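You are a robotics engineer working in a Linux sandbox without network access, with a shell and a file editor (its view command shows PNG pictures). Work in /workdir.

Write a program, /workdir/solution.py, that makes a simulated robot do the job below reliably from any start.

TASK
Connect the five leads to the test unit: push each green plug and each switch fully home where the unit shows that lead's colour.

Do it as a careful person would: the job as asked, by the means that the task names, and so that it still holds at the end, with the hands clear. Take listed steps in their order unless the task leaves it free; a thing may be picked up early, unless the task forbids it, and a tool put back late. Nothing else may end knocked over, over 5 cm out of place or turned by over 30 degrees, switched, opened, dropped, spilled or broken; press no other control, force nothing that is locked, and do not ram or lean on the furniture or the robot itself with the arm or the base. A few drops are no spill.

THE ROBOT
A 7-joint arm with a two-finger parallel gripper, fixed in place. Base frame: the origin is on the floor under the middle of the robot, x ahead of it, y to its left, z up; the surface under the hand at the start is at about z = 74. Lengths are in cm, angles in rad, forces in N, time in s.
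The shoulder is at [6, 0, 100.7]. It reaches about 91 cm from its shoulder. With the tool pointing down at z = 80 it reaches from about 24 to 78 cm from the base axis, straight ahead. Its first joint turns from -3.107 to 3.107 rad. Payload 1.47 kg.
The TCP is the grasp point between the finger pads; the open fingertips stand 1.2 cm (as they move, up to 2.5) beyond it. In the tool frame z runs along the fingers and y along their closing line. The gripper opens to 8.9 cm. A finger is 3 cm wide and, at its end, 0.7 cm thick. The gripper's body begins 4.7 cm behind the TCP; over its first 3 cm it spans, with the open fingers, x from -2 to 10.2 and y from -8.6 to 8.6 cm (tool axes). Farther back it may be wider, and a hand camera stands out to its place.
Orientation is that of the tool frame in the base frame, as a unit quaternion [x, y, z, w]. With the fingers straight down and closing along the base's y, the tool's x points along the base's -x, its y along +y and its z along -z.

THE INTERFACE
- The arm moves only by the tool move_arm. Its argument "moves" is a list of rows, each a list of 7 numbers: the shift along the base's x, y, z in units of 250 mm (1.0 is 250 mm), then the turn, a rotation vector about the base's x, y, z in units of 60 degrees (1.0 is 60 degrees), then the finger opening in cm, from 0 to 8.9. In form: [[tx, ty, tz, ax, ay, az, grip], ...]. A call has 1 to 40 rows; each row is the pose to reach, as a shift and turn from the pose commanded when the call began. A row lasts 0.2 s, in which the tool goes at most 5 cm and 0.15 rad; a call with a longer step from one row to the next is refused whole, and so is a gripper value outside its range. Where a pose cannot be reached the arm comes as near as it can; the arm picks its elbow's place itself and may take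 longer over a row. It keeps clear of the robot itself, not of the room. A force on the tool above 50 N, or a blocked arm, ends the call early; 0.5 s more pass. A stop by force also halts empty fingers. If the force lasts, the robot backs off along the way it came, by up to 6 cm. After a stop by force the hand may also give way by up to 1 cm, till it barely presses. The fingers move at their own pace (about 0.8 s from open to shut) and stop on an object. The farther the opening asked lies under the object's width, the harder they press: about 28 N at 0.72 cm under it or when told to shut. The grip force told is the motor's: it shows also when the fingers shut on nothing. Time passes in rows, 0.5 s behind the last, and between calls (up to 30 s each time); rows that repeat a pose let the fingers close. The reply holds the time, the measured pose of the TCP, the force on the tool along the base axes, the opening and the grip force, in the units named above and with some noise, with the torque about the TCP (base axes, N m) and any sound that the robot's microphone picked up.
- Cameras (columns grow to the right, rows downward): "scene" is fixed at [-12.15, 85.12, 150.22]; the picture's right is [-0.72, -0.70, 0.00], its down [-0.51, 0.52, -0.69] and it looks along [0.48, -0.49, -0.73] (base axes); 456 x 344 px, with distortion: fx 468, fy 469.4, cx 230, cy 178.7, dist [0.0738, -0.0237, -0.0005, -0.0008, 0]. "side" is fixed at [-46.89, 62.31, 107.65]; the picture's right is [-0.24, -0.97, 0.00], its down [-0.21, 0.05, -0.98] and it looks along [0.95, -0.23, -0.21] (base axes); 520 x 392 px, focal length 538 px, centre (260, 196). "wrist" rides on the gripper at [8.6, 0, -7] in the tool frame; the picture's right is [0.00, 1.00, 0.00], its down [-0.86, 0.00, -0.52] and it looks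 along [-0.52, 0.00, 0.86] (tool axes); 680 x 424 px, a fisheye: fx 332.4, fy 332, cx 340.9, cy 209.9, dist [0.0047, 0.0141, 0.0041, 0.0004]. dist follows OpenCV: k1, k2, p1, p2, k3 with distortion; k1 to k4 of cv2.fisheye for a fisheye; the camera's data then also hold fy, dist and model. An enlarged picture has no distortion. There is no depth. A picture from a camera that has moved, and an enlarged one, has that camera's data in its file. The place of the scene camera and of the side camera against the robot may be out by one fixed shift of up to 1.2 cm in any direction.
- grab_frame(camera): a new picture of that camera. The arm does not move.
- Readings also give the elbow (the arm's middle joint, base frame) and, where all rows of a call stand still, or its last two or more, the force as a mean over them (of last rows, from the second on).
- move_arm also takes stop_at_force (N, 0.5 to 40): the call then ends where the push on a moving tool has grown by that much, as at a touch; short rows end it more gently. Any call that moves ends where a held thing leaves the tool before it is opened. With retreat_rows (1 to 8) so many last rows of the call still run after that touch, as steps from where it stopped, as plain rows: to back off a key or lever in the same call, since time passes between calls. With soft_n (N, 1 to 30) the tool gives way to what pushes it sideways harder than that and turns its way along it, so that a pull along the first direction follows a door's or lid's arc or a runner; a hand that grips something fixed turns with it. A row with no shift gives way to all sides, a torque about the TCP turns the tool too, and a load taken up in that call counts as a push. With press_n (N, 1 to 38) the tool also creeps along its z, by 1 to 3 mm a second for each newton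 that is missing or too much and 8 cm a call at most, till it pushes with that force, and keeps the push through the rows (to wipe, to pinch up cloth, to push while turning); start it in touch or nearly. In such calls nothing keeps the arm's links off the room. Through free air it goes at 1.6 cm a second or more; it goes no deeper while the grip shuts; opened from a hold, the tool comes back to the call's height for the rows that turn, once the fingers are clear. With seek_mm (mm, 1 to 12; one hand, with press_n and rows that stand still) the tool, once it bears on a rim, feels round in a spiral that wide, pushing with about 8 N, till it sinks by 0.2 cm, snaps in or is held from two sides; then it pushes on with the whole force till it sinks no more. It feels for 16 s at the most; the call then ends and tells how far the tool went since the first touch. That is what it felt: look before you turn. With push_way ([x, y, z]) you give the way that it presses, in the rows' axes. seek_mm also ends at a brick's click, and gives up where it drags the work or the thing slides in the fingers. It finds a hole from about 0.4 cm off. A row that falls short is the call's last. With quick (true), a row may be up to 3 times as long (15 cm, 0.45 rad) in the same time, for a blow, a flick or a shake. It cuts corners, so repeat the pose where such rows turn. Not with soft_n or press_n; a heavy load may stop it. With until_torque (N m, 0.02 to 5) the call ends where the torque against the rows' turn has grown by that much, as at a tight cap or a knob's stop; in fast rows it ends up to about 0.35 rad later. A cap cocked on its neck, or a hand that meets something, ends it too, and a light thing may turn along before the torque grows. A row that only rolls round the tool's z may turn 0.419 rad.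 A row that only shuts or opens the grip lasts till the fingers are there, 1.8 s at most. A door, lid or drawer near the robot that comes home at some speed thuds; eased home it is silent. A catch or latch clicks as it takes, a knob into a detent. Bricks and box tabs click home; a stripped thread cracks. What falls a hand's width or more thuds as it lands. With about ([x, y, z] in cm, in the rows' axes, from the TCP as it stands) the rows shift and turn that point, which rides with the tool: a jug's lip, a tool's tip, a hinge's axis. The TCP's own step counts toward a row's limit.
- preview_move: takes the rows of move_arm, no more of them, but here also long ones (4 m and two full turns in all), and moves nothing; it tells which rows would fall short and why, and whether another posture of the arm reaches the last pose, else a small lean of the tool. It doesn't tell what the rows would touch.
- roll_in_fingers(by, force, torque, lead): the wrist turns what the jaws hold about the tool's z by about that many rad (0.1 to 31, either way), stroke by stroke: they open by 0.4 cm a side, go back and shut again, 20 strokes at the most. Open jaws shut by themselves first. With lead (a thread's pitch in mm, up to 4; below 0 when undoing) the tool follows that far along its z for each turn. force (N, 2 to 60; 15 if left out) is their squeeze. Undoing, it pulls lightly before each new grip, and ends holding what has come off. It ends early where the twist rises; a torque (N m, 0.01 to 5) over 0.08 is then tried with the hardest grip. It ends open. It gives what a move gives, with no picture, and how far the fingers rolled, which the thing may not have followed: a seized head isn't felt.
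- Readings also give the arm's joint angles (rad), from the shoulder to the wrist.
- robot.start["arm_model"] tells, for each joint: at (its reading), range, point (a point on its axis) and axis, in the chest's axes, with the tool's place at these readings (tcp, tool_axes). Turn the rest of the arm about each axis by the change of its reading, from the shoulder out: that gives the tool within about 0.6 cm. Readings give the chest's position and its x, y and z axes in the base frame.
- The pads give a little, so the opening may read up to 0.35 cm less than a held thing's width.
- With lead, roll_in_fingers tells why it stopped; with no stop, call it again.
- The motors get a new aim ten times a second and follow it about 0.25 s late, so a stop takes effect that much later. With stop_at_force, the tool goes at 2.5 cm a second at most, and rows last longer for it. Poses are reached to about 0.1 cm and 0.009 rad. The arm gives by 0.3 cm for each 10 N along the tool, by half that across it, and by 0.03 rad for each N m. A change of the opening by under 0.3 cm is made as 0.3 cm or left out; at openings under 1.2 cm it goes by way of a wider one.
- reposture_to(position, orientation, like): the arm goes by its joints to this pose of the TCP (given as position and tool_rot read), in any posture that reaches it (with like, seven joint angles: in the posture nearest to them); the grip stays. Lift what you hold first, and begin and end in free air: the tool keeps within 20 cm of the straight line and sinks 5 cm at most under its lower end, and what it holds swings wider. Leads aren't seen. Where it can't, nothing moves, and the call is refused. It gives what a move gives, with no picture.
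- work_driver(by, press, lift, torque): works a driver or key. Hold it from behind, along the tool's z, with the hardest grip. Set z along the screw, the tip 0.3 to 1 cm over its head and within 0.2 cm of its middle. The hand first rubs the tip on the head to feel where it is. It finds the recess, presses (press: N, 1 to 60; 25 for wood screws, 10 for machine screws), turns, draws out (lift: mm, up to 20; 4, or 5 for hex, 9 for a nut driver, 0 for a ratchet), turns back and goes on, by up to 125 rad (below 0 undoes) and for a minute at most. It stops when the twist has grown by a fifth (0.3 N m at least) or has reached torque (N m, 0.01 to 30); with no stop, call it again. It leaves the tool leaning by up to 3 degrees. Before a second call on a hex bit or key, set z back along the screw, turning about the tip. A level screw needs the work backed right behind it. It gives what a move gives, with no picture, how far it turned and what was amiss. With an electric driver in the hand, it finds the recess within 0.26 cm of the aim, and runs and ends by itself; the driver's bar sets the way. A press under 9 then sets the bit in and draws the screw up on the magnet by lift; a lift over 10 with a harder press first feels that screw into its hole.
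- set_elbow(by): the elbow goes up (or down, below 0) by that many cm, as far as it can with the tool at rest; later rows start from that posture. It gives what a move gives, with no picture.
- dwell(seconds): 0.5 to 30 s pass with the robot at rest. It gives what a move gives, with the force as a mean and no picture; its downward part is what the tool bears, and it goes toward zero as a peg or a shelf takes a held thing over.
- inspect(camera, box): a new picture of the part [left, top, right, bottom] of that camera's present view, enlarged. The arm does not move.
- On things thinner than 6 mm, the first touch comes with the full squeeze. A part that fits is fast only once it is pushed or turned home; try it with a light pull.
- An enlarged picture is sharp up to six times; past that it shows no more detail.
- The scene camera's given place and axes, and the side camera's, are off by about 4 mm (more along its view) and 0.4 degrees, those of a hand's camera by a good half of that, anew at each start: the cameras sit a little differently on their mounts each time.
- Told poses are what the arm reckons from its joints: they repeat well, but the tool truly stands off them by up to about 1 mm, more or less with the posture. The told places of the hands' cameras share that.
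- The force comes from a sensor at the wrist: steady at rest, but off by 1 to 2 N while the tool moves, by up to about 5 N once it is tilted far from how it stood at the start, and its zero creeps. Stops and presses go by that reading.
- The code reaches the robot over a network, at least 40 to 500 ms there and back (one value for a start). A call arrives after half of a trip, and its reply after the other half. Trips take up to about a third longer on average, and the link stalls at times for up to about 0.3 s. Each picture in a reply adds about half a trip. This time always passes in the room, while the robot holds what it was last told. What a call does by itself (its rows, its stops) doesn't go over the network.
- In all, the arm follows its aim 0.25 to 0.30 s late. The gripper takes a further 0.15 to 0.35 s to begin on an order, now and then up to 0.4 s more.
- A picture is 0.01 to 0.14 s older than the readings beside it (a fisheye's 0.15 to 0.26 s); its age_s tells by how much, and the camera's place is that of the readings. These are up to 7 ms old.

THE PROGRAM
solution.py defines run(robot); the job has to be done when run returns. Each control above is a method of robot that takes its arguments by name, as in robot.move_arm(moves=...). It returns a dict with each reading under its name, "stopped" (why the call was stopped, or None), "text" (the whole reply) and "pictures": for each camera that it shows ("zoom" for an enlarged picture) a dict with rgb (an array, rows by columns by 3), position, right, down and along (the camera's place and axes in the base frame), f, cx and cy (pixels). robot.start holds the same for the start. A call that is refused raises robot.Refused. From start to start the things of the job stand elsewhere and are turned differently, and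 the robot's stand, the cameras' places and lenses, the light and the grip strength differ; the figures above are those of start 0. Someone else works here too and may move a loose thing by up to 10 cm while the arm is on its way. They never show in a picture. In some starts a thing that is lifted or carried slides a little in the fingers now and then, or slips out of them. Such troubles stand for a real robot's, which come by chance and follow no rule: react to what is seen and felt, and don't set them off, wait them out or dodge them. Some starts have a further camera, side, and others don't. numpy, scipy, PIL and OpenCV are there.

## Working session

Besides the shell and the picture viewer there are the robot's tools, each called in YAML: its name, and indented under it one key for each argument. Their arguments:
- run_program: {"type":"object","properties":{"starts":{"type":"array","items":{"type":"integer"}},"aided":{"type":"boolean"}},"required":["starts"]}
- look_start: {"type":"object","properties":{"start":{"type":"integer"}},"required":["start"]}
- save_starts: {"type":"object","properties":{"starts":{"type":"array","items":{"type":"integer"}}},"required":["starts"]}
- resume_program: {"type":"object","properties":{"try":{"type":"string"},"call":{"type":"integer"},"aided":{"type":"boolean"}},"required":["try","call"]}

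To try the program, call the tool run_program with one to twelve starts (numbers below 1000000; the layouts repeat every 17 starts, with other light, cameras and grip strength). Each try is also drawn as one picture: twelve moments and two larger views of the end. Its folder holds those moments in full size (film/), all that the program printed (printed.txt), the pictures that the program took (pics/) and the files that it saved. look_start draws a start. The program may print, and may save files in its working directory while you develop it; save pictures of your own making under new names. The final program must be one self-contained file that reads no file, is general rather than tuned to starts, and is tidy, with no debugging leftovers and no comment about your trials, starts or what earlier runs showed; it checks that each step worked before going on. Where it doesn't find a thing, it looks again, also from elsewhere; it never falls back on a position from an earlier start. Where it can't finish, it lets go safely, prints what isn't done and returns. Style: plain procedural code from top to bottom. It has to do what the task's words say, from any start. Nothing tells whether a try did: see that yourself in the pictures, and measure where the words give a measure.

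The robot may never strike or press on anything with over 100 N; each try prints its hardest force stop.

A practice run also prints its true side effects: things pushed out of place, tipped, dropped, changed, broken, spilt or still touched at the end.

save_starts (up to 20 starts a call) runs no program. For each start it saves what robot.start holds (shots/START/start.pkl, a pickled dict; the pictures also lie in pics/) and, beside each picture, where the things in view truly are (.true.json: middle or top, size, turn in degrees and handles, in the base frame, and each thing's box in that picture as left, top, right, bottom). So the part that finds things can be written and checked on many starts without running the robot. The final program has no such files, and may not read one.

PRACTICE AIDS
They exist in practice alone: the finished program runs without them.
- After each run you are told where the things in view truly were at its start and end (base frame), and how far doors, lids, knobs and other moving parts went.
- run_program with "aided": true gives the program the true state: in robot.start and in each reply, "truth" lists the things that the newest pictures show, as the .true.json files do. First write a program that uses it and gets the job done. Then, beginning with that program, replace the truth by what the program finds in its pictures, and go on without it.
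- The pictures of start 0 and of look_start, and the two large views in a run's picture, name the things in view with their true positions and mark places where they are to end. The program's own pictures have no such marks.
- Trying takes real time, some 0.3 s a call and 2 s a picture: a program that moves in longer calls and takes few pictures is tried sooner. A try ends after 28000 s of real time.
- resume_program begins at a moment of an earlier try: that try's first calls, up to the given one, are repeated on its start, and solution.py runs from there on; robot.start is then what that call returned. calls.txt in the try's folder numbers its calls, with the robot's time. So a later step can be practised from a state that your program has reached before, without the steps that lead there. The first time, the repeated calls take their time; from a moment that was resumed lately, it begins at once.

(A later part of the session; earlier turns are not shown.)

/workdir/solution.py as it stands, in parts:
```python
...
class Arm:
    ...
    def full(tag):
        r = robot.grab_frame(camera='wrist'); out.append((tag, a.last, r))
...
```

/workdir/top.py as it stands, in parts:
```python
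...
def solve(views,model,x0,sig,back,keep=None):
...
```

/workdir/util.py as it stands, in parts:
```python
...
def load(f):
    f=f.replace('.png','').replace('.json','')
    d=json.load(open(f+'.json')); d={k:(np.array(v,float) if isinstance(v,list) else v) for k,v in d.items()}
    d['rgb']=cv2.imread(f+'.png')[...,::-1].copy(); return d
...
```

View /workdir/tmp/a.png

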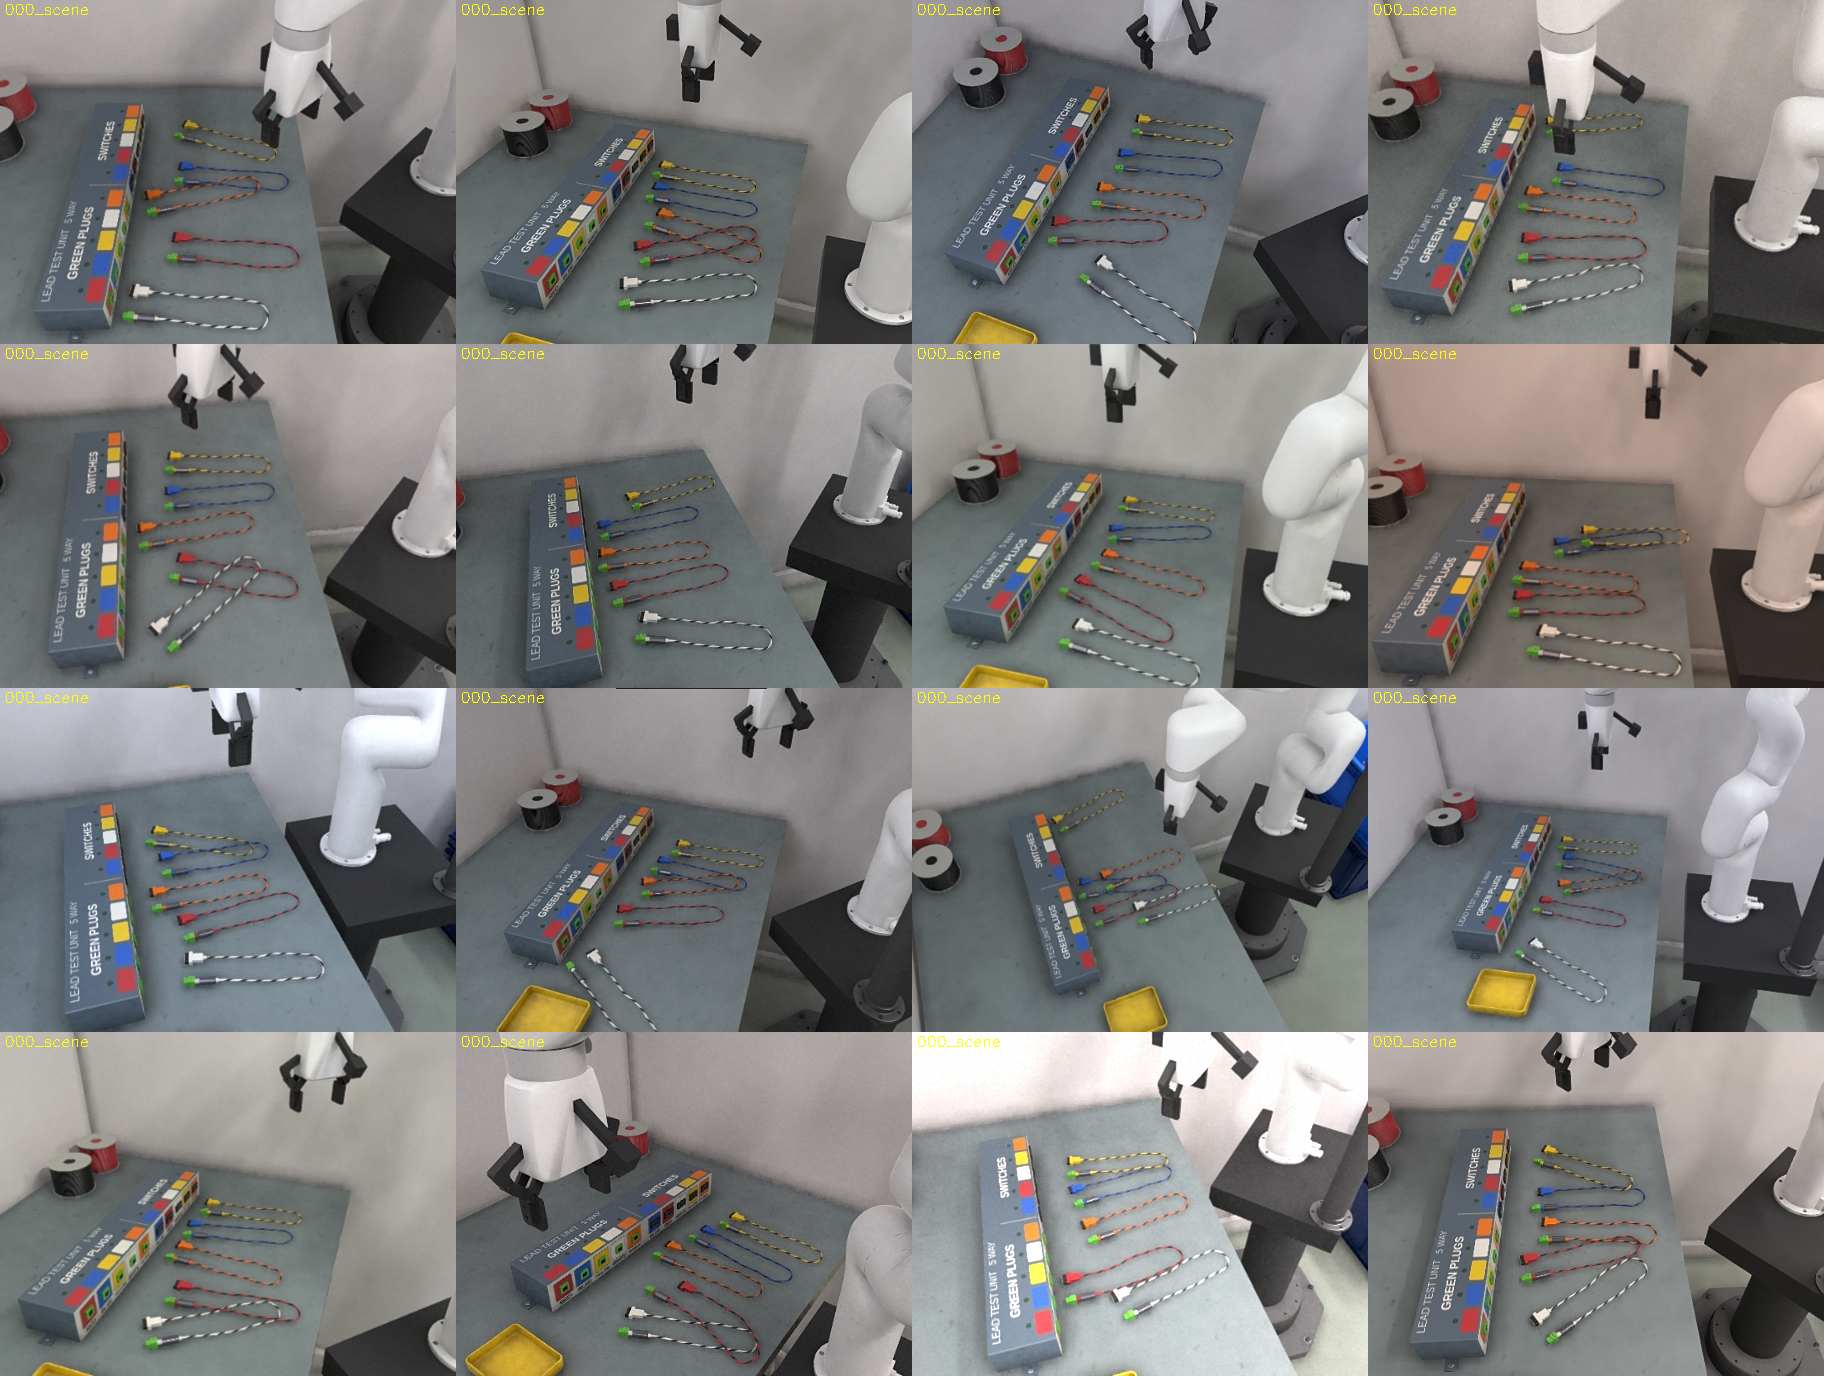

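View /workdir/tmp/b.png

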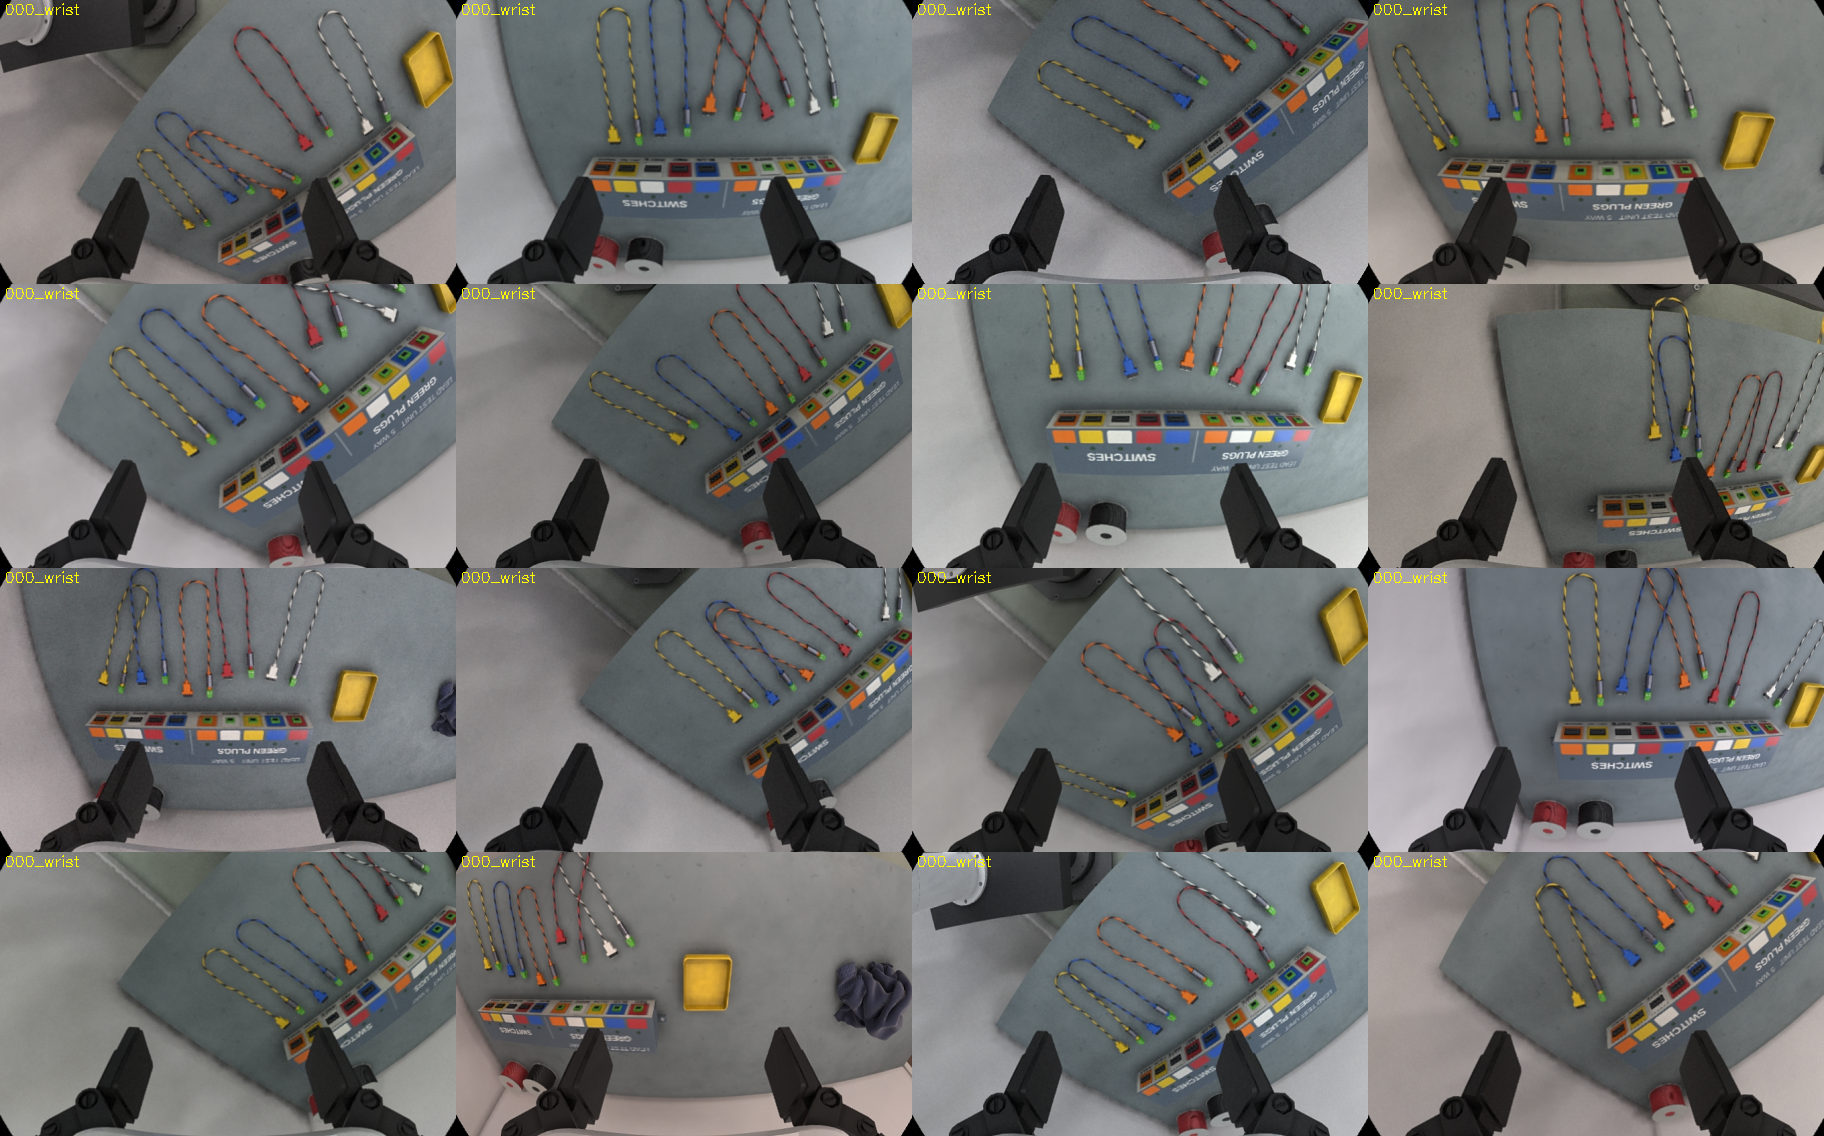

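```bash
mkdir -p /workdir/src && cd /workdir && cat > src/a_head.py <<'E'
"""Connect the five leads to the test unit.

Lengths are in cm. A pose is a 4 x 4 matrix. A connector's frame has its origin at the tip of the nose, x pointing
the way it is pushed and z up. The unit's frame has its origin midway between the sockets' mouths, x pointing into
the unit, y to the left and z up. The hand works with its camera on the side of the connector's nose.
"""
import itertools
import math

import cv2
import numpy as np
from scipy.spatial.transform import Rotation

COLOURS = ('red', 'orange', 'yellow', 'blue', 'white')
PAINT = {'red': (180, 48, 55), 'orange': (235, 105, 35), 'yellow': (215, 175, 35), 'blue': (42, 85, 180),
         'white': (215, 212, 205), 'green': (90, 175, 50), 'black': (48, 48, 48), 'hole': (20, 20, 20),
         'steel': (72, 70, 80), 'table': (105, 112, 112), 'top': (88, 98, 112)}

SURFACE = 74.0
SOCKET_HEIGHT = 4.0
SOCKET_PLACES = (23.5, 18.5, 13.5, 8.5, 3.5, -3.5, -8.5, -13.5, -18.5, -23.5)
LABEL_AT = (2.297, 2.98)
LABEL_SIZE = (2.88, 4.27)
FULL_OPENING = 8.9


# Poses

def pose(at=(0, 0, 0), yaw=0.0, pitch=0.0, roll=0.0):
    """A pose from its place and angles; a positive pitch raises the x axis."""
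    T = np.eye(4)
    T[:3, :3] = Rotation.from_euler('ZYX', [yaw, -pitch, roll]).as_matrix()
    T[:3, 3] = at
    return T


def angles(T):
    yaw, pitch, roll = Rotation.from_matrix(T[:3, :3]).as_euler('ZYX')
    return yaw, -pitch, roll


def apply(T, points):
    return np.asarray(points, float) @ T[:3, :3].T + T[:3, 3]


def inverse(T):
    return np.linalg.inv(T)


def hand(at, yaw=0.0, pitch=0.0, roll=0.0):
    """The pose of a tool that points down, with its camera on the side that yaw points to."""
    return pose(at, yaw, pitch, roll) @ np.diag([1.0, -1.0, -1.0, 1.0])


def tool_pose(reading):
    T = np.eye(4)
    T[:3, :3] = Rotation.from_quat(reading['tool_rot']).as_matrix()
    T[:3, 3] = reading['position']
    return T


def camera_pose(picture):
    T = np.eye(4)
    T[:3] = np.array([picture[key] for key in ('right', 'down', 'along', 'position')], float).T
    return T


E
cat > src/b_pics.py <<'E'
# Pictures

def make_view(picture, mount=np.eye(4)):
    """A picture with its camera's pose, corrected by the mount's error."""
    view = {key: picture.get(key) for key in ('rgb', 'f', 'fy', 'cx', 'cy', 'dist', 'model')}
    view['pose'] = camera_pose(picture) @ mount
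    return view


def project(view, points):
    x, y, z = np.moveaxis(apply(inverse(view['pose']), points), -1, 0)
    k = view['dist']
    if view['model'] == 'fisheye':
        r = np.hypot(x, y) + 1e-12
        t = np.minimum(np.arctan2(r, z), 1.6)
        s = t * (1 + k[0] * t ** 2 + k[1] * t ** 4 + k[2] * t ** 6 + k[3] * t ** 8) / r
        a, b = x * s, y * s
    else:
        a, b = x / np.maximum(z, 1e-3), y / np.maximum(z, 1e-3)
        if k is not None:
            r2 = np.minimum(a * a + b * b, 1.0)
            s = 1 + k[0] * r2 + k[1] * r2 * r2
            a, b = a * s, b * s
    return np.stack([view['f'] * a + view['cx'], (view['fy'] or view['f']) * b + view['cy']], -1)


def in_picture(view, pixels, margin=2):
    height, width = view['rgb'].shape[:2]
    return ((pixels > margin) & (pixels < [width - 1 - margin, height - 1 - margin])).all(-1)


def sample(image, pixels):
    pixels = np.clip(pixels, -1e4, 1e4).astype(np.float32)
    return cv2.remap(image, pixels[..., 0], pixels[..., 1], cv2.INTER_LINEAR, borderMode=cv2.BORDER_REPLICATE)


def grid(xs, ys, z, step):
    x, y = np.meshgrid(np.arange(*xs, step), np.arange(*ys, step), indexing='ij')
    return np.stack([x, y, np.full(x.shape, float(z))], -1)


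def features(rgb):
    """Brightness and two measures of hue that don't depend on it."""
    r, g, b = np.moveaxis(np.asarray(rgb, np.float32), -1, 0)
    peak = np.maximum(np.maximum(r, g), b) + 20
    return np.stack([0.45 * np.log(peak / 130), (r - g) / peak, ((r + g) / 2 - b) / peak], -1)


def balance(rgb, ground):
    """Scales the colours so that the given ground colour becomes that of the table."""
    return np.asarray(rgb, np.float32) * np.float32(np.array(PAINT['table']) / np.maximum(ground, 10))


E
cat > t_unit.py <<'E'
import pickle,sys,numpy as np,cv2
exec(open('src/a_head.py').read()+open('src/b_pics.py').read())
np.set_printoptions(precision=2,suppress=True,linewidth=200)
def find_unit(view):
    points=grid((-20,100),(-90,90),SURFACE+SOCKET_HEIGHT+LABEL_AT[1],0.25)
    px=project(view,points); seen=in_picture(view,px)
    rgb=sample(view['rgb'],px).astype(np.float32)
    rgb=balance(rgb,np.median(rgb[seen],0))
    F=features(rgb)
    names=['red','orange','yellow','blue']
    hue=np.arctan2(F[...,2],F[...,1]); sat=np.hypot(F[...,1],F[...,2])
    ref=features([PAINT[n] for n in names+['green']])
    k=np.argmax(F[...,1:]@(ref[:,1:]/np.linalg.norm(ref[:,1:],axis=1)[:,None]).T,-1)
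    spots=[]
    for i,n in enumerate(names):
        m=((k==i)&(sat>0.3)&seen).astype(np.uint8)
        m=cv2.morphologyEx(m,cv2.MORPH_OPEN,cv2.getStructuringElement(cv2.MORPH_ELLIPSE,(7,7)))
        c,lab,st,ce=cv2.connectedComponentsWithStats(m)
        for j in range(1,c):
            if 6<st[j,4]/16<20: spots.append(points[0,0,:2]+ce[j,::-1]*0.25)
    spots=np.array(spots).reshape(-1,2); S=np.array(SOCKET_PLACES)
    best=(0,None)
    for p,q in itertools.permutations(spots,2):
        d=np.linalg.norm(p-q); left=(p-q)/d; ahead=np.array([left[1],-left[0]])
        if d<12 or ahead@p<0: continue
        for a,b in itertools.combinations(S,2):
            if abs(a-b-d)>1.2: continue
            mid=(p+q)/2-left*(a+b)/2
            gap=np.linalg.norm(spots[None]-(mid+S[:,None]*left)[:,None],axis=2).min(1)
            sc=np.clip(1.5-gap,0,1).sum()-0.01*np.minimum(gap,1.5).sum()
            if sc>best[0]: best=(sc,pose([*(mid-ahead*LABEL_AT[0]),SURFACE+SOCKET_HEIGHT],math.atan2(ahead[1],ahead[0])))
    return best,len(spots)
for i in range(17):
    s=pickle.load(open(f'shots/{i}/start.pkl','rb'))
    for cam in ('scene','wrist'):
        v=make_view(s['pictures'][cam]); (sc,U),n=find_unit(v)
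        if U is None: print(i,cam,'none',n); continue
        print(i,cam,n,round(sc,1),U[:2,3],round(math.degrees(angles(U)[0]),1),end=' ')
        g=apply(U,grid((-30,-3),(-28,28),-4,0.5)); px=project(v,g); ok=in_picture(v,px); tab=np.median(sample(v['rgb'],px)[ok],0)
        cols=[]
        for y in SOCKET_PLACES:
            g=apply(U,grid((1.8,2.8),(y-1,y+1),2.98,0.2)); cols.append(np.median(sample(v['rgb'],project(v,g)).reshape(-1,3),0))
        print(tab,*[balance(cols[k],tab).astype(int) for k in (6,4,8,5,7)])
E
python3 t_unit.py
```

```text
0 scene 11 8.0 [46.92 53.29] 44.9 [ 99. 103. 103.] [164  58  63] [219 112  46] [205 172  48] [ 55  88 171] [205 204 196]
0 wrist 8 6.9 [47.36 52.26] 44.4 [96. 98. 98.] [160  59  62] [36 36 35] [201 171  52] [ 54  85 165] [202 201 193]
1 scene 11 8.0 [60.44 -7.28] 0.0 [ 94. 100.  99.] [167  60  63] [224 113  45] [205 171  52] [ 56  91 174] [205 201 193]
1 wrist 8 8.0 [60.72 -6.18] 0.2 [ 99. 108. 111.] [160  56  59] [214 109  46] [198 165  44] [ 53  87 167] [199 197 187]
2 scene 12 8.0 [48.36 51.66] 44.9 [ 95. 102. 107.] [169  57  61] [217 107  41] [194 162  45] [ 53  90 172] [201 198 188]
2 wrist 7 6.9 [47.36 52.44] 45.1 [83. 90. 93.] [184  63  67] [228 114  48] [221 184  52] [ 59  97 187] [227 224 213]
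3 scene 10 8.0 [61.97  3.74] -0.1 [109. 112. 110.] [165  58  62] [210 108  41] [199 168  46] [ 54  90 172] [207 206 197]
3 wrist 7 6.9 [60.95  3.88] 0.0 [101. 104. 101.] [170  59  63] [215 108  43] [204 172  45] [ 54  89 172] [32 32 32]
4 scene 11 8.0 [55.43 38.48] 45.0 [106. 109. 109.] [164  59  62] [215 113  47] [203 171  47] [ 56  91 173] [205 203 195]
4 wrist 9 8.0 [54.34 38.4 ] 44.8 [102. 108. 111.] [166  58  61] [221 112  45] [208 175  48] [ 53  90 172] [208 205 195]
5 scene 11 8.0 [49.77 49.42] 44.9 [91. 97. 97.] [160  57  60] [220 111  45] [198 166  49] [ 55  88 170] [200 196 188]
5 wrist 8 8.0 [50.54 49.39] 45.0 [83. 88. 89.] [160  56  59] [220 110  45] [194 164  44] [ 53  87 168] [196 193 183]
6 scene 11 8.0 [55.48 -2.1 ] 0.1 [102. 110. 107.] [171  64  66] [223 116  48] [206 174  56] [ 59  93 177] [212 207 202]
6 wrist 8 8.0 [55.92 -1.02] -0.5 [117. 127. 127.] [163  60  64] [215 118  59] [193 164  44] [ 60  93 171] [198 196 189]
7 scene 12 7.6 [60.62 -2.53] 0.1 [101.  94.  87.] [177  67  70] [235 121  50] [212 181  61] [ 63  98 187] [218 218 211]
7 wrist 6 3.9 [60.49 -6.6 ] 0.3 [ 99.  102.   98.5] [204 203 195] [35 33 34] [195 101  45] [40 38 36] [196 165  47]
8 scene 10 8.0 [55.77  4.02] -0.4 [108. 119. 126.] [176  63  66] [223 114  48] [210 176  50] [ 57  95 179] [217 214 205]
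8 wrist 8 8.0 [55.53  4.11] -0.1 [102. 104. 107.] [172  58  62] [223 115  47] [203 172  46] [ 53  91 176] [210 210 199]
9 scene 11 8.0 [42.93 49.89] 45.1 [92. 97. 98.] [173  61  66] [228 115  46] [205 174  51] [ 55  93 181] [213 212 204]
9 wrist 6 5.9 [43.87 49.03] 44.7 [ 97. 103. 105.] [173  58  62] [224 113  42] [38 39 38] [ 53  92 179] [212 210 200]
10 scene 11 8.0 [51.01 51.29] 45.4 [ 98. 105. 105.] [162  58  62] [213 109  48] [204 170  46] [ 55  87 167] [204 201 194]
10 wrist 9 6.8 [51.2  49.27] 44.9 [ 92.  99. 100.] [163  58  61] [30 30 29] [205 171  51] [ 54  84 163] [205 201 191]
11 scene 11 8.0 [61.08 -0.38] 0.0 [ 98. 104. 108.] [167  60  65] [227 118  49] [200 170  51] [ 56  93 177] [205 204 196]
11 wrist 9 8.0 [61.33 -0.62] 0.0 [107. 113. 119.] [172  63  67] [231 121  57] [204 171  48] [ 57  94 176] [208 204 194]
12 scene 11 8.0 [54.13 39.16] 44.7 [112. 118. 115.] [166  62  65] [210 107  44] [189 161  54] [ 56  89 171] [201 201 193]
12 wrist 7 5.9 [54.34 38.73] 44.8 [89. 97. 95.] [169  58  62] [214 108  47] [40 39 38] [ 55  88 173] [208 205 198]
13 scene 11 8.0 [57.08 -6.19] 0.0 [93. 96. 96.] [156  60  62] [211 107  49] [194 165  54] [ 56  85 163] [195 193 186]
13 wrist 9 8.0 [55.93 -5.77] 0.4 [104. 102.  99.] [147  53  57] [201 102  42] [187 158  48] [ 50  80 154] [184 183 176]
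14 scene 10 8.0 [41.   53.18] 45.0 [173. 177. 176.] [150  57  62] [154 111  50] [154 157  49] [ 55  87 161] [154 160 162]
14 wrist 8 7.6 [40.14 52.83] 45.5 [103. 112. 116.] [153  56  58] [216 113  45] [189 160  46] [ 53  86 163] [188 188 178]
15 scene 11 8.0 [47.68 52.89] 45.1 [117. 119. 117.] [161  57  61] [207 108  44] [185 157  46] [ 53  88 168] [195 193 185]
15 wrist 8 8.0 [47.16 53.27] 45.1 [ 98. 101. 100.] [171  62  66] [223 115  52] [193 163  49] [ 58  94 179] [203 201 192]
16 scene 11 8.0 [55.11 46.64] 45.0 [121. 121. 110.] [164  59  63] [210 110  43] [203 174  46] [ 53  88 171] [205 206 199]
16 wrist 7 3.9 [54.52 45.81] 44.6 [105. 109. 104.] [165  61  64] [212 113  52] [203 172  50] [ 60  91 170] [205 203 194]
```

```bash
cd /workdir && python3 - <<'E'
import pickle
x,D=pickle.load(open('ba.pkl','rb')); print(x); print({k:round(float(v),3) for k,v in D.items()})
import json
print(open('shots/3/pics/000_wrist.true.json').read()[:1200])
s=pickle.load(open('shots/3/start.pkl','rb')); print(s.keys()); print(s['arm_model']); print({k:(v if k!='rgb' else None) for k,v in s['pictures']['wrist'].items()}); print({k:(v if k!='rgb' else None) for k,v in s['pictures']['side'].items()})
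E
cat runs/007_start3/printed.txt | head -40; ls runs/007_start3 runs/007_start3/pics | head -60
```

```text
[-1.36483914e-01  9.72202211e-02  6.44916342e-01  4.18273661e-04
  3.61411826e-03 -1.09031703e-03  6.10482369e+01  4.05845470e+00
  7.80057879e+01 -7.02972400e-04  5.74138720e+01  5.08852853e+00
  7.47002865e+01  2.50883519e-02  1.25744813e-03  5.75601249e+01
  7.44156046e-02  7.44958757e+01  2.51805612e-02]
{'pn_w': 1.01, 'pn_h': 0.836, 'pn_l': 0.753, 'pb_w': 1.199, 'pb_h': 1.402, 'pb_l': 1.058, 'neck_r': 0.408, 'sl0': 2.683, 'sl1': 5.415, 'sl_r': 0.695, 'boot_l': 0.617, 'boot_r0': 0.374, 'boot_r1': 0.269, 'scr_x': 1.263, 'scr_y': 0.261, 'scr_r': 0.136, 'ring_r': 0.186, 'sn_w': 2.02, 'sn_h': 0.683, 'sn_l': 0.766, 'sf_w': 2.384, 'sf_h': 0.984, 'sf_l': 0.607, 'sb_w': 1.552, 'sb_h': 0.995, 'sb_1': 3.225, 'sboot_l': 0.713, 'dot_x': 0.504, 'dot_y': 0.481, 'dot_r': 0.116, 'g_w': 1.267, 'g_h': 1.065, 'g_t': 0.082, 'gb_w': 1.998, 'gb_h': 1.696, 'k_w': 2.324, 'k_h': 0.948, 'k_t': 0.081, 'kb_w': 3.165, 'kb_h': 1.666, 'blk': 0.49, 'pat_w': 4.143, 'pat_lo': 2.159, 'pat_hi': 2.086}
{"time_s": 0.0, "things": [{"name": "white test lead", "centre": [38.7, 19.7, 74.3], "corners": [[29.6, 17.7, 74.2], [31.6, 14.5, 74.2], [50.1, 22.2, 74.5], [46.1, 25.9, 74.7]], "top_z": 74.7, "box": [379, -28, 479, 161]}, {"name": "white lead plug", "centre": [48.7, 27.1, 74.7], "size": [1.4, 1.4, 6.1], "yaw": -66.0, "tilt": 90, "foot_top_z": [74.0, 75.4], "box": [471, 129, 491, 177]}, {"name": "white lead switch", "centre": [51.8, 22.9, 74.5], "size": [2.4, 1.0, 4.0], "yaw": -66.0, "tilt": 90, "foot_top_z": [74.0, 75.0], "box": [436, 158, 458, 191]}, {"name": "red test lead", "centre": [39.3, 11.8, 74.3], "corners": [[30.0, 11.8, 74.2], [30.6, 8.7, 74.2], [51.0, 11.8, 74.5], [47.9, 16.3, 74.7]],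 "top_z": 74.7, "box": [314, -28, 395, 166]}, {"name": "red lead plug", "centre": [50.7, 16.9, 74.7], "size": [1.4, 1.4, 6.1], "yaw": -78.0, "tilt": 90, "foot_top_z": [74.0, 75.4], "box": [387, 140, 405, 191]}, {"name": "red lead switch", "centre": [52.7, 12.2, 74.5], "size": [2.4, 1.0, 4.0], "yaw": -78.0, "tilt": 90, "foot_top_z": [74.0, 75.0], "box": [347, 164, 368, 197]}, {"name": "orange test lead", "centre": [42.3, 2.1, 74.3], "corners": [[33.8, 4.3, 74.2], [33.8, 0.0, 74.2], [53.8, 0
dict_keys(['stopped', 'text', 'time_s', 'position', 'tool_rot', 'wrist_force', 'torque', 'gripper_width', 'grip_force', 'joint angles', 'elbow', 'chest position', 'chest axes', 'pictures', 'arm_model'])
{'at': [1.56242, -0.66864, -0.98943, 2.11918, -0.54891, 1.45176, -2.3808], 'range': [[-3.05433, 3.05433], [-2.02458, 2.05949], [-3.05433, 3.05433], [-0.05236, 3.15905], [-3.05433, 3.05433], [-1.65806, 3.10669], [-3.05433, 3.05433]], 'point': [[6.0, 0.0, 0.0], [6.0, 0.0, 0.0], [5.85, -18.16, 22.99], [10.26, -15.94, 24.78], [38.23, 5.13, 27.28], [38.23, 5.13, 27.28], [43.74, 10.38, 17.58]], 'axis': [[0.0, 0.0, 1.0], [-1.0, 0.0083, 0.0], [-0.0052, -0.6199, 0.7846], [-0.5436, 0.6603, 0.5181], [0.7189, 0.6849, -0.1186], [-0.6898, 0.724, 0.0], [0.0001, 0.0001, -1.0]], 'slides': [False, False, False, False, False, False, False], 'tcp': [43.74, 10.38, 2.6], 'tool_axes': [[-1.0, -0.0003, -0.0001], [-0.0003, 1.0, 0.0001], [0.0001, 0.0001, -1.0]]}
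{'position': array([ 35.16,  10.45, 110.3 ]), 'right': array([-5.e-04,  1.e+00, -3.e-04]), 'down': array([8.563e-01, 7.000e-04, 5.165e-01]), 'along': array([ 5.165e-01,  1.000e-04, -8.563e-01]), 'f': 332.4, 'cx': 340.9, 'cy': 209.9, 'fy': 332.0, 'dist': array([0.0047, 0.0141, 0.0041, 0.0004]), 'model': 'fisheye', 'age_s': 0.243, 'rgb': None}
{'position': array([-14.75, 106.16, 115.23]), 'right': array([-0.8631, -0.5051,  0.    ]), 'down': array([-0.103,  0.176, -0.979]), 'along': array([ 0.4944, -0.845 , -0.2039]), 'f': 538.5, 'cx': 260.0, 'cy': 196.0, 'age_s': 0.052, 'rgb': None}
rep 4.0 [46.94, 4.01, 97.01] F [-0.3, -0.5, 0.1] T [0.06, -0.05, 0.02] w 8.88 0.1 j7 0.449 None []
[0.761, -0.489, -0.609, 2.506, -0.457, 0.791, 0.449]
fing [('orange lead plug', [54.5, 5.0, 74.7], -89.0, 90, [74.0, 75.4]), ('orange lead switch', [55.7, 0.0, 74.5], -89.0, 90, [74.0, 75.0])]
camtouch 17.7 [54.09, -3.96, 76.25] F [-0.1, -0.1, 0.5] T [0.03, 0.0, 0.01] w 8.88 0.1 j7 -0.48 stopped in row 20: the force on the tool changed by as much as was asked; the commanded pose now lies on the row's line, as far along as the tool got ["stopped in row 20: the force on the tool changed by as much as was asked; the commanded pose now lies on the row's line, as far along as the tool got"]
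close [('orange lead plug', [54.5, 5.0, 74.7], -89.0, 90, [74.0, 75.4]), ('orange lead switch', [55.7, 0.0, 74.5], -89.0, 90, [74.0, 75.0])]
down 26.6 [54.39, 5.02, 76.73] F [0.2, 0.0, 0.6] T [-0.01, 0.03, 0.01] w 2.96 0.1 j7 -0.302 None ['mean force: [0.19, -0.03, 0.54]']
grip 28.9 [54.39, 5.03, 76.73] F [0.3, 0.0, 0.5] T [0.0, 0.03, 0.02] w 1.41 28.5 j7 -0.302 None ['mean force: [0.23, -0.01, 0.55]']
lift 31.0 [54.44, 4.97, 81.95] F [-0.1, -0.1, -0.2] T [0.03, -0.02, 0.01] w 1.41 27.8 j7 -0.223 None []
before [('orange lead plug', [55.1, 7.6, 77.9], -90.0, 90, [77.2, 78.6]), ('orange lead switch', [55.7, 0.0, 74.5], -88.0, 90, [74.0, 75.0])]
before [('orange lead plug', [55.1, 7.6, 77.9], -90.0, 90, [77.2, 78.6]), ('orange lead switch', [55.7, 0.0, 74.5], -88.0, 90, [74.0, 75.0])]
touch 37.6 [58.01, 7.53, 79.92] F [1.7, 1.0, -0.7] T [-0.06, 0.0, 0.03] w 1.41 27.5 j7 -0.209 stopped in row 12: the force on the tool changed by as much as was asked; the commanded pose now lies on the row's line, as far along as the tool got ['']
seek 56.0 [58.9, 7.38, 79.72] F [2.0, 0.2, -0.5] T [0.01, 0.09, -0.05] w 1.41 28.1 j7 -0.251 stopped in row 4: it sank and bears again, or is held from two sides; the commanded pose is now the measured one ['mean force: [-7.67, 0.49, 0.2]', 'the tool went since the first touch: [0.7, -0.16, -0.24]', 'heard: snap', 'stopped in row 4: it sank and bears again, or is held from two sides; the commanded pose is now the measured one']
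open 58.1 [58.87, 7.37, 79.69] F [0.4, 0.1, 0.1] T [-0.01, 0.04, 0.0] w 2.96 0.1 j7 -0.251 None ['mean force: [0.62, 0.07, -0.05]']
after [('orange lead plug', [58.8, 7.5, 77.9], -89.0, 93, [77.0, 78.7]), ('orange lead switch', [56.8, -0.5, 74.5], -92.0, 90, [74.0, 75.0])]
close [('orange lead plug', [58.8, 7.5, 77.9], -89.0, 93, [77.0, 78.7]), ('orange lead switch', [56.8, -0.5, 74.5], -92.0, 90, [74.0, 75.0])]
down 69.9 [54.43, -0.06, 76.7] F [0.0, 0.4, 0.0] T [-0.07, 0.0, -0.01] w 2.96 0.1 j7 -0.447 None ['mean force: [0.07, 0.43, 0.02]']
grip 72.0 [54.42, -0.06, 76.7] F [0.1, 0.5, 0.0] T [-0.09, 0.0, 0.0] w 1.63 28.1 j7 -0.447 None ['mean force: [0.03, 0.49, 0.0]']
lift 74.2 [54.44, -0.09, 81.99] F [0.1, 0.1, 0.0] T [-0.02, 0.01, 0.0] w 1.63 28.3 j7 -0.363 None []
before [('orange lead plug', [58.8, 7.5, 77.9], -89.0, 93, [77.0, 78.7]), ('orange lead switch', [57.4, -19.5, 78.0], -94.0, 90, [77.4, 78.5])]
before [('orange lead plug', [58.8, 7.5, 77.9], -89.0, 93, [77.0, 78.7]), ('orange lead switch', [57.4, -19.5, 78.0], -94.0, 90, [77.4, 78.5])]
touch 81.5 [56.72, -19.44, 80.13] F [-0.7, 0.2, -0.5] T [-0.04, -0.01, -0.02] w 1.63 27.7 j7 -0.763 stopped in row 8: the force on the tool changed by as much as was asked; the commanded pose now lies on the row's line, as far along as the tool got ['']
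seek 87.9 [58.29, -19.47, 80.3] F [-0.5, 0.3, 0.2] T [-0.09, 0.04, 0.03] w 1.6 27.9 j7 -0.648 stopped in row 4: it sank and bears again, or is held from two sides; the commanded pose is now the measured one ['mean force: [-13.15, 0.63, 1.93]', 'the tool went since the first touch: [1.53, -0.03, 0.16]', 'heard: snap', 'stopped in row 4: it sank and bears again, or is held from two sides; the commanded pose is now the measured one']
open 90.0 [58.29, -19.47, 80.3] F [0.2, 0.6, -0.3] T [-0.1, 0.02, 0.02] w 3.01 0.0 j7 -0.648 None ['mean force: [0.11, 0.43, -0.29]']
after [('orange lead plug', [58.8, 7.5, 77.9], -89.0, 93, [77.0, 78.7]), ('orange lead switch', [59.9, -19.5, 78.0], -90.0, 90, [77.5, 78.5])]
runs/007_start3:
calls.txt
film
film.png
out.pkl
pics
printed.txt
solution.py

runs/007_start3/pics:
000_scene.json
000_scene.png
000_side.json
000_side.png
000_wrist.json
000_wrist.png
005_wrist.json
005_wrist.png
006_zoom.json
006_zoom.png
017_zoom.json
017_zoom.png
027_wrist.json
027_wrist.png
028_zoom.json
028_zoom.png
030_zoom.json
030_zoom.png
039_zoom.json
039_zoom.png
042_zoom.json
042_zoom.png
052_wrist.json
052_wrist.png
053_zoom.json
053_zoom.png
054_zoom.json
054_zoom.png
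064_zoom.json
064_zoom.png
067_wrist.json
067_wrist.png
```

```bash
cd /workdir && python3 - <<'E'
s=open('src/a_head.py').read()
s=s.replace("""PAINT = {'red': (180, 48, 55), 'orange': (235, 105, 35), 'yellow': (215, 175, 35), 'blue': (42, 85, 180),
         'white': (215, 212, 205), 'green'""","""PAINT = {'red': (168, 56, 60), 'orange': (222, 110, 43), 'yellow': (205, 170, 45), 'blue': (52, 88, 174),
         'white': (206, 204, 196), 'green'""")
s=s.replace("FULL_OPENING = 8.9\n","""FULL_OPENING = 8.9
WORK_OPENING = 3.0
FINGER_REACH = 2.55
TRAVEL_HEIGHT = 11.0

# grip: the TCP's place along the connector; depth: how far the nose goes into its socket
KINDS = {'plug': {'grip': -3.3, 'width': 1.41, 'depth': 0.80, 'length': 6.03},
         'switch': {'grip': -3.1, 'width': 1.61, 'depth': 0.85, 'length': 3.94}}
""")
open('src/a_head.py','w').write(s)
E
cat > src/c_model.py <<'E'
# Solid models: lists of convex parts. A part without paint only hides what lies behind it.

def prism(paint, start, end, outline, taper=1.0, axis=0):
    n = len(outline)
    middle = outline.mean(0)
    corners = np.roll(np.vstack([np.c_[np.full(n, start), outline],
                                 np.c_[np.full(n, end), middle + (outline - middle) * taper]]), axis, 1)
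    i = np.arange(n)
    j = (i + 1) % n
    normals = np.vstack([np.cross(corners[j] - corners[i], corners[i + n] - corners[i]), np.eye(3)[[axis, axis]]])
    on_face = corners[np.r_[i, 0, n]]
    outward = np.sign(((on_face - corners.mean(0)) * normals).sum(1))
    normals *= (outward / np.linalg.norm(normals, axis=1))[:, None]
    return {'paint': paint, 'normals': normals, 'offsets': (normals * on_face).sum(1),
            'from': corners[np.r_[i, i + n, i]], 'to': corners[np.r_[j, j + n, i + n]]}


def oblong(width, height, cut=0.0, at=(0, 0)):
    a, b = width / 2, height / 2
    half = [(a, b - cut), (a - cut, b), (cut - a, b), (-a, b - cut)] if cut else [(a, b), (-a, b)]
    return np.vstack([half, -np.array(half)]) + at


def disc(radius, at=(0, 0), corners=20):
    t = np.arange(corners) * 2 * np.pi / corners
    return np.c_[np.cos(t), np.sin(t)] * radius + at


def connector_model(kind, colour):
    if kind == 'plug':
        parts = [prism('green', -0.753, 0, oblong(1.01, 0.836)),
                 prism('green', -1.811, -0.753, oblong(1.2, 1.4, 0.04)),
                 prism(colour, -2.683, -1.811, disc(0.408)),
                 prism('steel', -5.415, -2.683, disc(0.695, corners=28))]
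        for side in (-1, 1):
            parts += [prism('hole', 0.7, 0.703, disc(0.186, (-1.263, side * 0.261), 12), axis=2),
                      prism('white', 0.7, 0.706, disc(0.136, (-1.263, side * 0.261), 12), axis=2)]
        back = -5.415
    else:
        parts = [prism('black', -0.766, 0, oblong(2.02, 0.683)),
                 prism(colour, -1.373, -0.766, oblong(2.384, 0.984, 0.05)),
                 prism(colour, -3.225, -1.373, oblong(1.56, 0.995, 0.12))]
        for side in (-1, 1):
            parts.append(prism('hole', 0.342, 0.345, disc(0.116, (-0.504, side * 0.481), 12), axis=2))
        back = -3.225
    tail = -KINDS[kind]['length']
    return parts + [prism(colour, back, tail, disc(0.374), 0.72), prism(None, tail - 2, tail, disc(0.22, corners=8))]


def finger_model(opening):
    parts = []
    for side in (-1, 1):
        parts += [prism('black', -0.45, 1.147, oblong(3.0, 0.632, at=(0, 0.03 + side * (opening / 2 + 0.499))), axis=2),
                  prism('black', -0.45, 1.082, oblong(2.77, 0.183, at=(0, 0.03 + side * (opening / 2 + 0.092))), axis=2),
                  prism(None, -3, -0.45, oblong(3.1, 0.9, at=(0, 0.03 + side * (opening / 2 + 0.41))), axis=2)]
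    return parts


def label_model(colours, places):
    x, z = LABEL_AT
    return [prism(colour, z - 0.002, z, oblong(*LABEL_SIZE, 0.15, (x, y)), axis=2) for colour, y in zip(colours, places)]


def cast(parts, eye, rays):
    """The part that each ray meets first (-1 for none), and how many ray lengths away."""
    nearest, which = np.full(len(rays), np.inf), np.full(len(rays), -1)
    for k, part in enumerate(parts):
        slope = rays @ part['normals'].T
        t = (part['offsets'] - part['normals'] @ eye) / np.where(np.abs(slope) < 1e-12, 1e-12, slope)
        enter, leave = np.where(slope < 0, t, -np.inf).max(1), np.where(slope >= 0, t, np.inf).min(1)
        hit = (enter < leave) & (enter > 0) & (enter < nearest)
        nearest[hit], which[hit] = enter[hit], k
    return which, nearest


def visible_edges(parts, eye, ground, step=0.08):
    """Points on the edges that show from the eye, the way across each edge, and the change of colour that way."""
    a, b = (np.vstack([part[key] for part in parts if part['paint']]) for key in ('from', 'to'))
    length = np.linalg.norm(b - a, axis=1)
    count = np.where(length < 0.02, 0, np.maximum(1, np.round(length / step))).astype(int)
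    edge = np.repeat(np.arange(len(a)), count)
    share = (np.arange(len(edge)) - np.repeat(np.cumsum(count) - count, count) + 0.5) / count[edge]
    points = a[edge] + share[:, None] * (b - a)[edge]
    rays = points - eye
    across = np.cross(rays, (b - a)[edge])
    across /= np.linalg.norm(across, axis=1)[:, None] + 1e-9
    (one, t_one), (other, t_other) = (cast(parts, eye, rays + shift * across) for shift in (0.002, -0.002))
    looks = features([PAINT.get(part['paint'], [np.nan] * 3) for part in parts] + [PAINT[ground]])
    change = np.nan_to_num(looks[one] - looks[other])
    in_front = np.abs(np.minimum(t_one, t_other) - 1) * np.linalg.norm(rays, axis=1) < 0.03
    shown = in_front & (np.linalg.norm(change, axis=1) > 0.08)
    return points[shown], across[shown], change[shown]


def edge_profiles(view, parts, place, ground, reach):
    """How much of the expected change of colour the picture shows at each distance across each edge."""
    if 'features' not in view:
        view['features'] = cv2.GaussianBlur(features(view['rgb']), (0, 0), 1.0)
    eye = apply(inverse(place), view['pose'][:3, 3])
    points, across, change = visible_edges(parts, eye, ground)
    inside = in_picture(view, project(view, apply(place, points)), 4)
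    points, across, change = points[inside], across[inside], change[inside]
    if len(points) < 10:
        return None
    pixel = np.linalg.norm(points - eye, axis=1).mean() / view['f']
    half = max(1, round(max(0.025, reach / 10) / pixel))
    steps = math.ceil(reach / pixel) + 1
    distances = np.arange(-steps - half, steps + half + 1) * pixel
    lines = points[:, None] + distances[None, :, None] * across[:, None]
    seen = sample(view['features'], project(view, apply(place, lines)))
    wanted = change / (change ** 2).sum(1)[:, None]
    strength = np.einsum('nsk,nk->ns', seen[:, 2 * half:] - seen[:, :-2 * half], wanted)
    return points, across, distances[half:-half], strength


def shift_onto_edges(view, parts, place, reach, ground='table'):
    """Slides a model in its own xy plane to where its edges suit the picture best."""
    profiles = edge_profiles(view, parts, place, ground, 1.5 * reach)
    if profiles is None:
        return place
    _, across, distances, strength = profiles
    shifts = grid((-reach, reach), (-reach, reach), 0, reach / 15).reshape(-1, 3)
    index = np.round((across @ shifts.T - distances[0]) / (distances[1] - distances[0])).astype(int)
    score = np.take_along_axis(np.clip(strength, 0, 0.5), np.clip(index, 0, len(distances) - 1), 1).sum(0)
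    return place @ pose(shifts[np.argmax(score)])


def fit(view, parts, start, spread, reaches, ground='table', pivot=(0, 0, 0)):
    """Moves a model till its edges lie on the picture's. Returns its pose and the share of its edges that were found.

    spread tells how far it may be from start: along its x, y, z, and turned about those axes through the pivot.
    """
    stiffness = 1 / np.square(spread)
    moved, place, share = np.zeros(6), start, 0.0
    for reach in reaches:
        profiles = edge_profiles(view, parts, place, ground, reach)
        if profiles is None:
            return start, 0.0
        points, across, distances, strength = profiles
        rows = np.arange(len(points))
        k = 1 + np.argmax((strength * (1 - 0.6 * (distances / distances[-1]) ** 2))[:, 1:-1], 1)
        before, peak, after = strength[rows, k - 1], strength[rows, k], strength[rows, k + 1]
        between = np.clip(0.5 * (after - before) / np.maximum(2 * peak - before - after, 1e-6), -0.7, 0.7)
        error = distances[k] + between * (distances[1] - distances[0])
        weight = np.clip(peak / 0.25, 0, 1) / (1 + (2.5 * error / reach) ** 2) ** 2
        jacobian = np.c_[across, np.cross(points - pivot, across)]
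        weighted = jacobian.T * weight / (0.03 + reach / 3) ** 2
        moved += np.linalg.solve(weighted @ jacobian + np.diag(stiffness), weighted @ error - stiffness * moved)
        change = pose(moved[:3] + pivot)
        change[:3, :3] = Rotation.from_rotvec(moved[3:]).as_matrix()
        place = start @ change @ pose(-np.array(pivot, float))
        share = np.mean((peak > 0.12) & (np.abs(error) < 0.05))
    return place, share


E
cat > src/d_arm.py <<'E'
# The arm

def rows_to(job, target, step, hold):
    now = tool_pose(job['reading'])
    shift = target[:3, 3] - now[:3, 3]
    turn = Rotation.from_matrix(target[:3, :3] @ now[:3, :3].T).as_rotvec()
    count = max(min(math.ceil(np.linalg.norm(shift) / step), 36 - hold), math.ceil(np.linalg.norm(turn) / 0.12), 1)
    shares = [k / count for k in range(1, count + 1)] + [1.0] * hold
    return [[*map(float, shift * s / 25), *map(float, turn * s / (math.pi / 3)), job['opening']] for s in shares]


def move(job, target, step=3.5, hold=1, **options):
    """Moves the tool in a straight line. Returns False if the move was stopped on the way."""
    job['reading'] = job['robot'].move_arm(moves=rows_to(job, target, step, hold), **options)
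    return job['reading']['stopped'] is None


def here(job):
    return tool_pose(job['reading'])


def distance_to(job, target):
    return np.linalg.norm(target[:3, 3] - here(job)[:3, 3])


def move_exactly(job, target):
    for _ in range(3):
        move(job, target)
        if distance_to(job, target) < 0.04:
            break
    return distance_to(job, target) < 0.3


def set_opening(job, opening):
    job['opening'] = opening
    move(job, here(job), hold=4)


def rise(job, height=TRAVEL_HEIGHT, step=2.5):
    missing = job['table'] + height - here(job)[2, 3]
    if missing > 0.3:
        move(job, pose((0, 0, missing)) @ here(job), step, hold=0)


def look(job, at=None, size=0.0):
    """A picture from the hand's camera: all of it, or enlarged to show size cm around a point."""
    if at is None:
        picture = job['robot'].grab_frame(camera='wrist')['pictures']['wrist']
    else:
        lens = dict(job['lens'], pose=here(job) @ job['camera'] @ job['mount'])
        middle = project(lens, at)
        half = lens['f'] * size / np.linalg.norm(at - lens['pose'][:3, 3])
        box = [int(round(v)) for v in (*(middle - half), *(middle + half))]
        picture = job['robot'].inspect(camera='wrist', box=box)['pictures']['zoom']
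    return make_view(picture, job['mount'])


def hand_for_view(job, point, height, yaw, pitch=0.3):
    """The tool's pose that puts the camera at a height straight above a point."""
    tool = hand((0, 0, 0), yaw, pitch)
    return pose(np.array(point) + (0, 0, height) - (tool @ job['camera'])[:3, 3]) @ tool


E
cat > t_cal.py <<'E'
import pickle,sys,time
for f in 'a_head b_pics c_model'.split(): exec(open(f'src/{f}.py').read())
np.set_printoptions(precision=3,suppress=True,linewidth=200)
out=pickle.load(open('runs/007_start3/out.pkl','rb'))
s=pickle.load(open('shots/3/start.pkl','rb'))
cam=inverse(tool_pose(s))@camera_pose(s['pictures']['wrist'])
def cal(pic,cam,w):
    v=make_view(pic); tool=v['pose']@inverse(cam); parts=finger_model(w)
    t=time.time()
    p=shift_onto_edges(v,parts,tool,0.8)
    p,sh=fit(v,parts,p,[.6,.6,.6,.004,.004,.004],[.6,.5,.3,.2,.1,.06,.06],pivot=cam[:3,3])
    m=inverse(v['pose'])@tool@inverse(p)@v['pose']
    return m,sh,time.time()-t
for k in (0,1,-1):
    m,sh,t=cal(list(out[k][2]['pictures'].values())[0],cam,8.88); print(m[:3,3],Rotation.from_matrix(m[:3,:3]).as_rotvec(),sh,t)
for i in range(17):
    s=pickle.load(open(f'shots/{i}/start.pkl','rb'))
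    cam=inverse(tool_pose(s))@camera_pose(s['pictures']['wrist'])
    m,sh,t=cal(s['pictures']['wrist'],cam,s['gripper_width']); print(i,cam[:3,3],m[:3,3],Rotation.from_matrix(m[:3,:3]).as_rotvec(),round(sh,2),s['pictures']['wrist']['f'])
E
python3 t_cal.py
```

```text
[-0.067  0.099  0.654] [0. 0. 0.] 1.0 0.06339621543884277
[-0.081  0.094  0.642] [ 0.  0. -0.] 0.9940476190476191 0.06497526168823242
[-0.069  0.099  0.639] [0. 0. 0.] 0.9940476190476191 0.047363996505737305
0 [ 8.652 -0.1   -6.988] [ 0.326  0.013 -0.001] [ 0.001 -0.     0.   ] 1.0 332.4
1 [ 8.48  -0.013 -6.99 ] [ 0.203 -0.011  0.242] [0.    0.001 0.003] 0.99 332.4
2 [ 8.48 -0.03 -7.01] [ 0.186 -0.056 -0.416] [0.    0.001 0.001] 1.0 332.4
3 [ 8.59  0.05 -7.  ] [-0.066  0.099  0.655] [ 0.  0. -0.] 0.99 332.4
4 [ 8.55  0.07 -6.99] [ 0.38  -0.033 -0.156] [ 0.    -0.001 -0.001] 1.0 332.4
5 [ 8.58 -0.07 -7.02] [0.034 0.129 0.031] [0.    0.    0.001] 1.0 332.4
6 [ 8.56 -0.11 -7.  ] [ 0.111 -0.065  0.456] [ 0.    -0.001 -0.003] 1.0 332.4
7 [ 8.56  -0.084 -6.98 ] [0.238 0.201 0.114] [0.    0.001 0.002] 0.96 332.4
8 [ 8.656  0.064 -6.977] [-0.11   0.254 -0.042] [ 0.    -0.     0.001] 0.93 332.4
9 [ 8.62  -0.073 -6.98 ] [0.25  0.196 0.468] [ 0.001  0.    -0.002] 0.95 332.4
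10 [ 8.66  0.03 -6.99] [ 0.098 -0.065  0.288] [0.001 0.    0.002] 0.99 332.4
11 [ 8.6    0.107 -6.99 ] [-0.15  -0.082  0.043] [ 0.001 -0.    -0.002] 0.98 332.4
12 [ 8.52   0.023 -6.99 ] [-0.033  0.029 -0.136] [ 0.     0.    -0.001] 0.95 332.4
13 [ 8.65   0.021 -7.   ] [-0.187  0.116 -0.105] [0.    0.001 0.002] 0.99 332.4
14 [ 8.63   0.026 -6.98 ] [ 0.103 -0.012  0.092] [0.    0.001 0.002] 1.0 332.4
15 [ 8.63 -0.08 -6.97] [-0.117  0.042  0.477] [0.001 0.001 0.002] 0.99 332.4
16 [ 8.594 -0.07  -6.973] [ 0.235  0.056 -0.054] [ 0.001  0.    -0.001] 0.96 332.4
```

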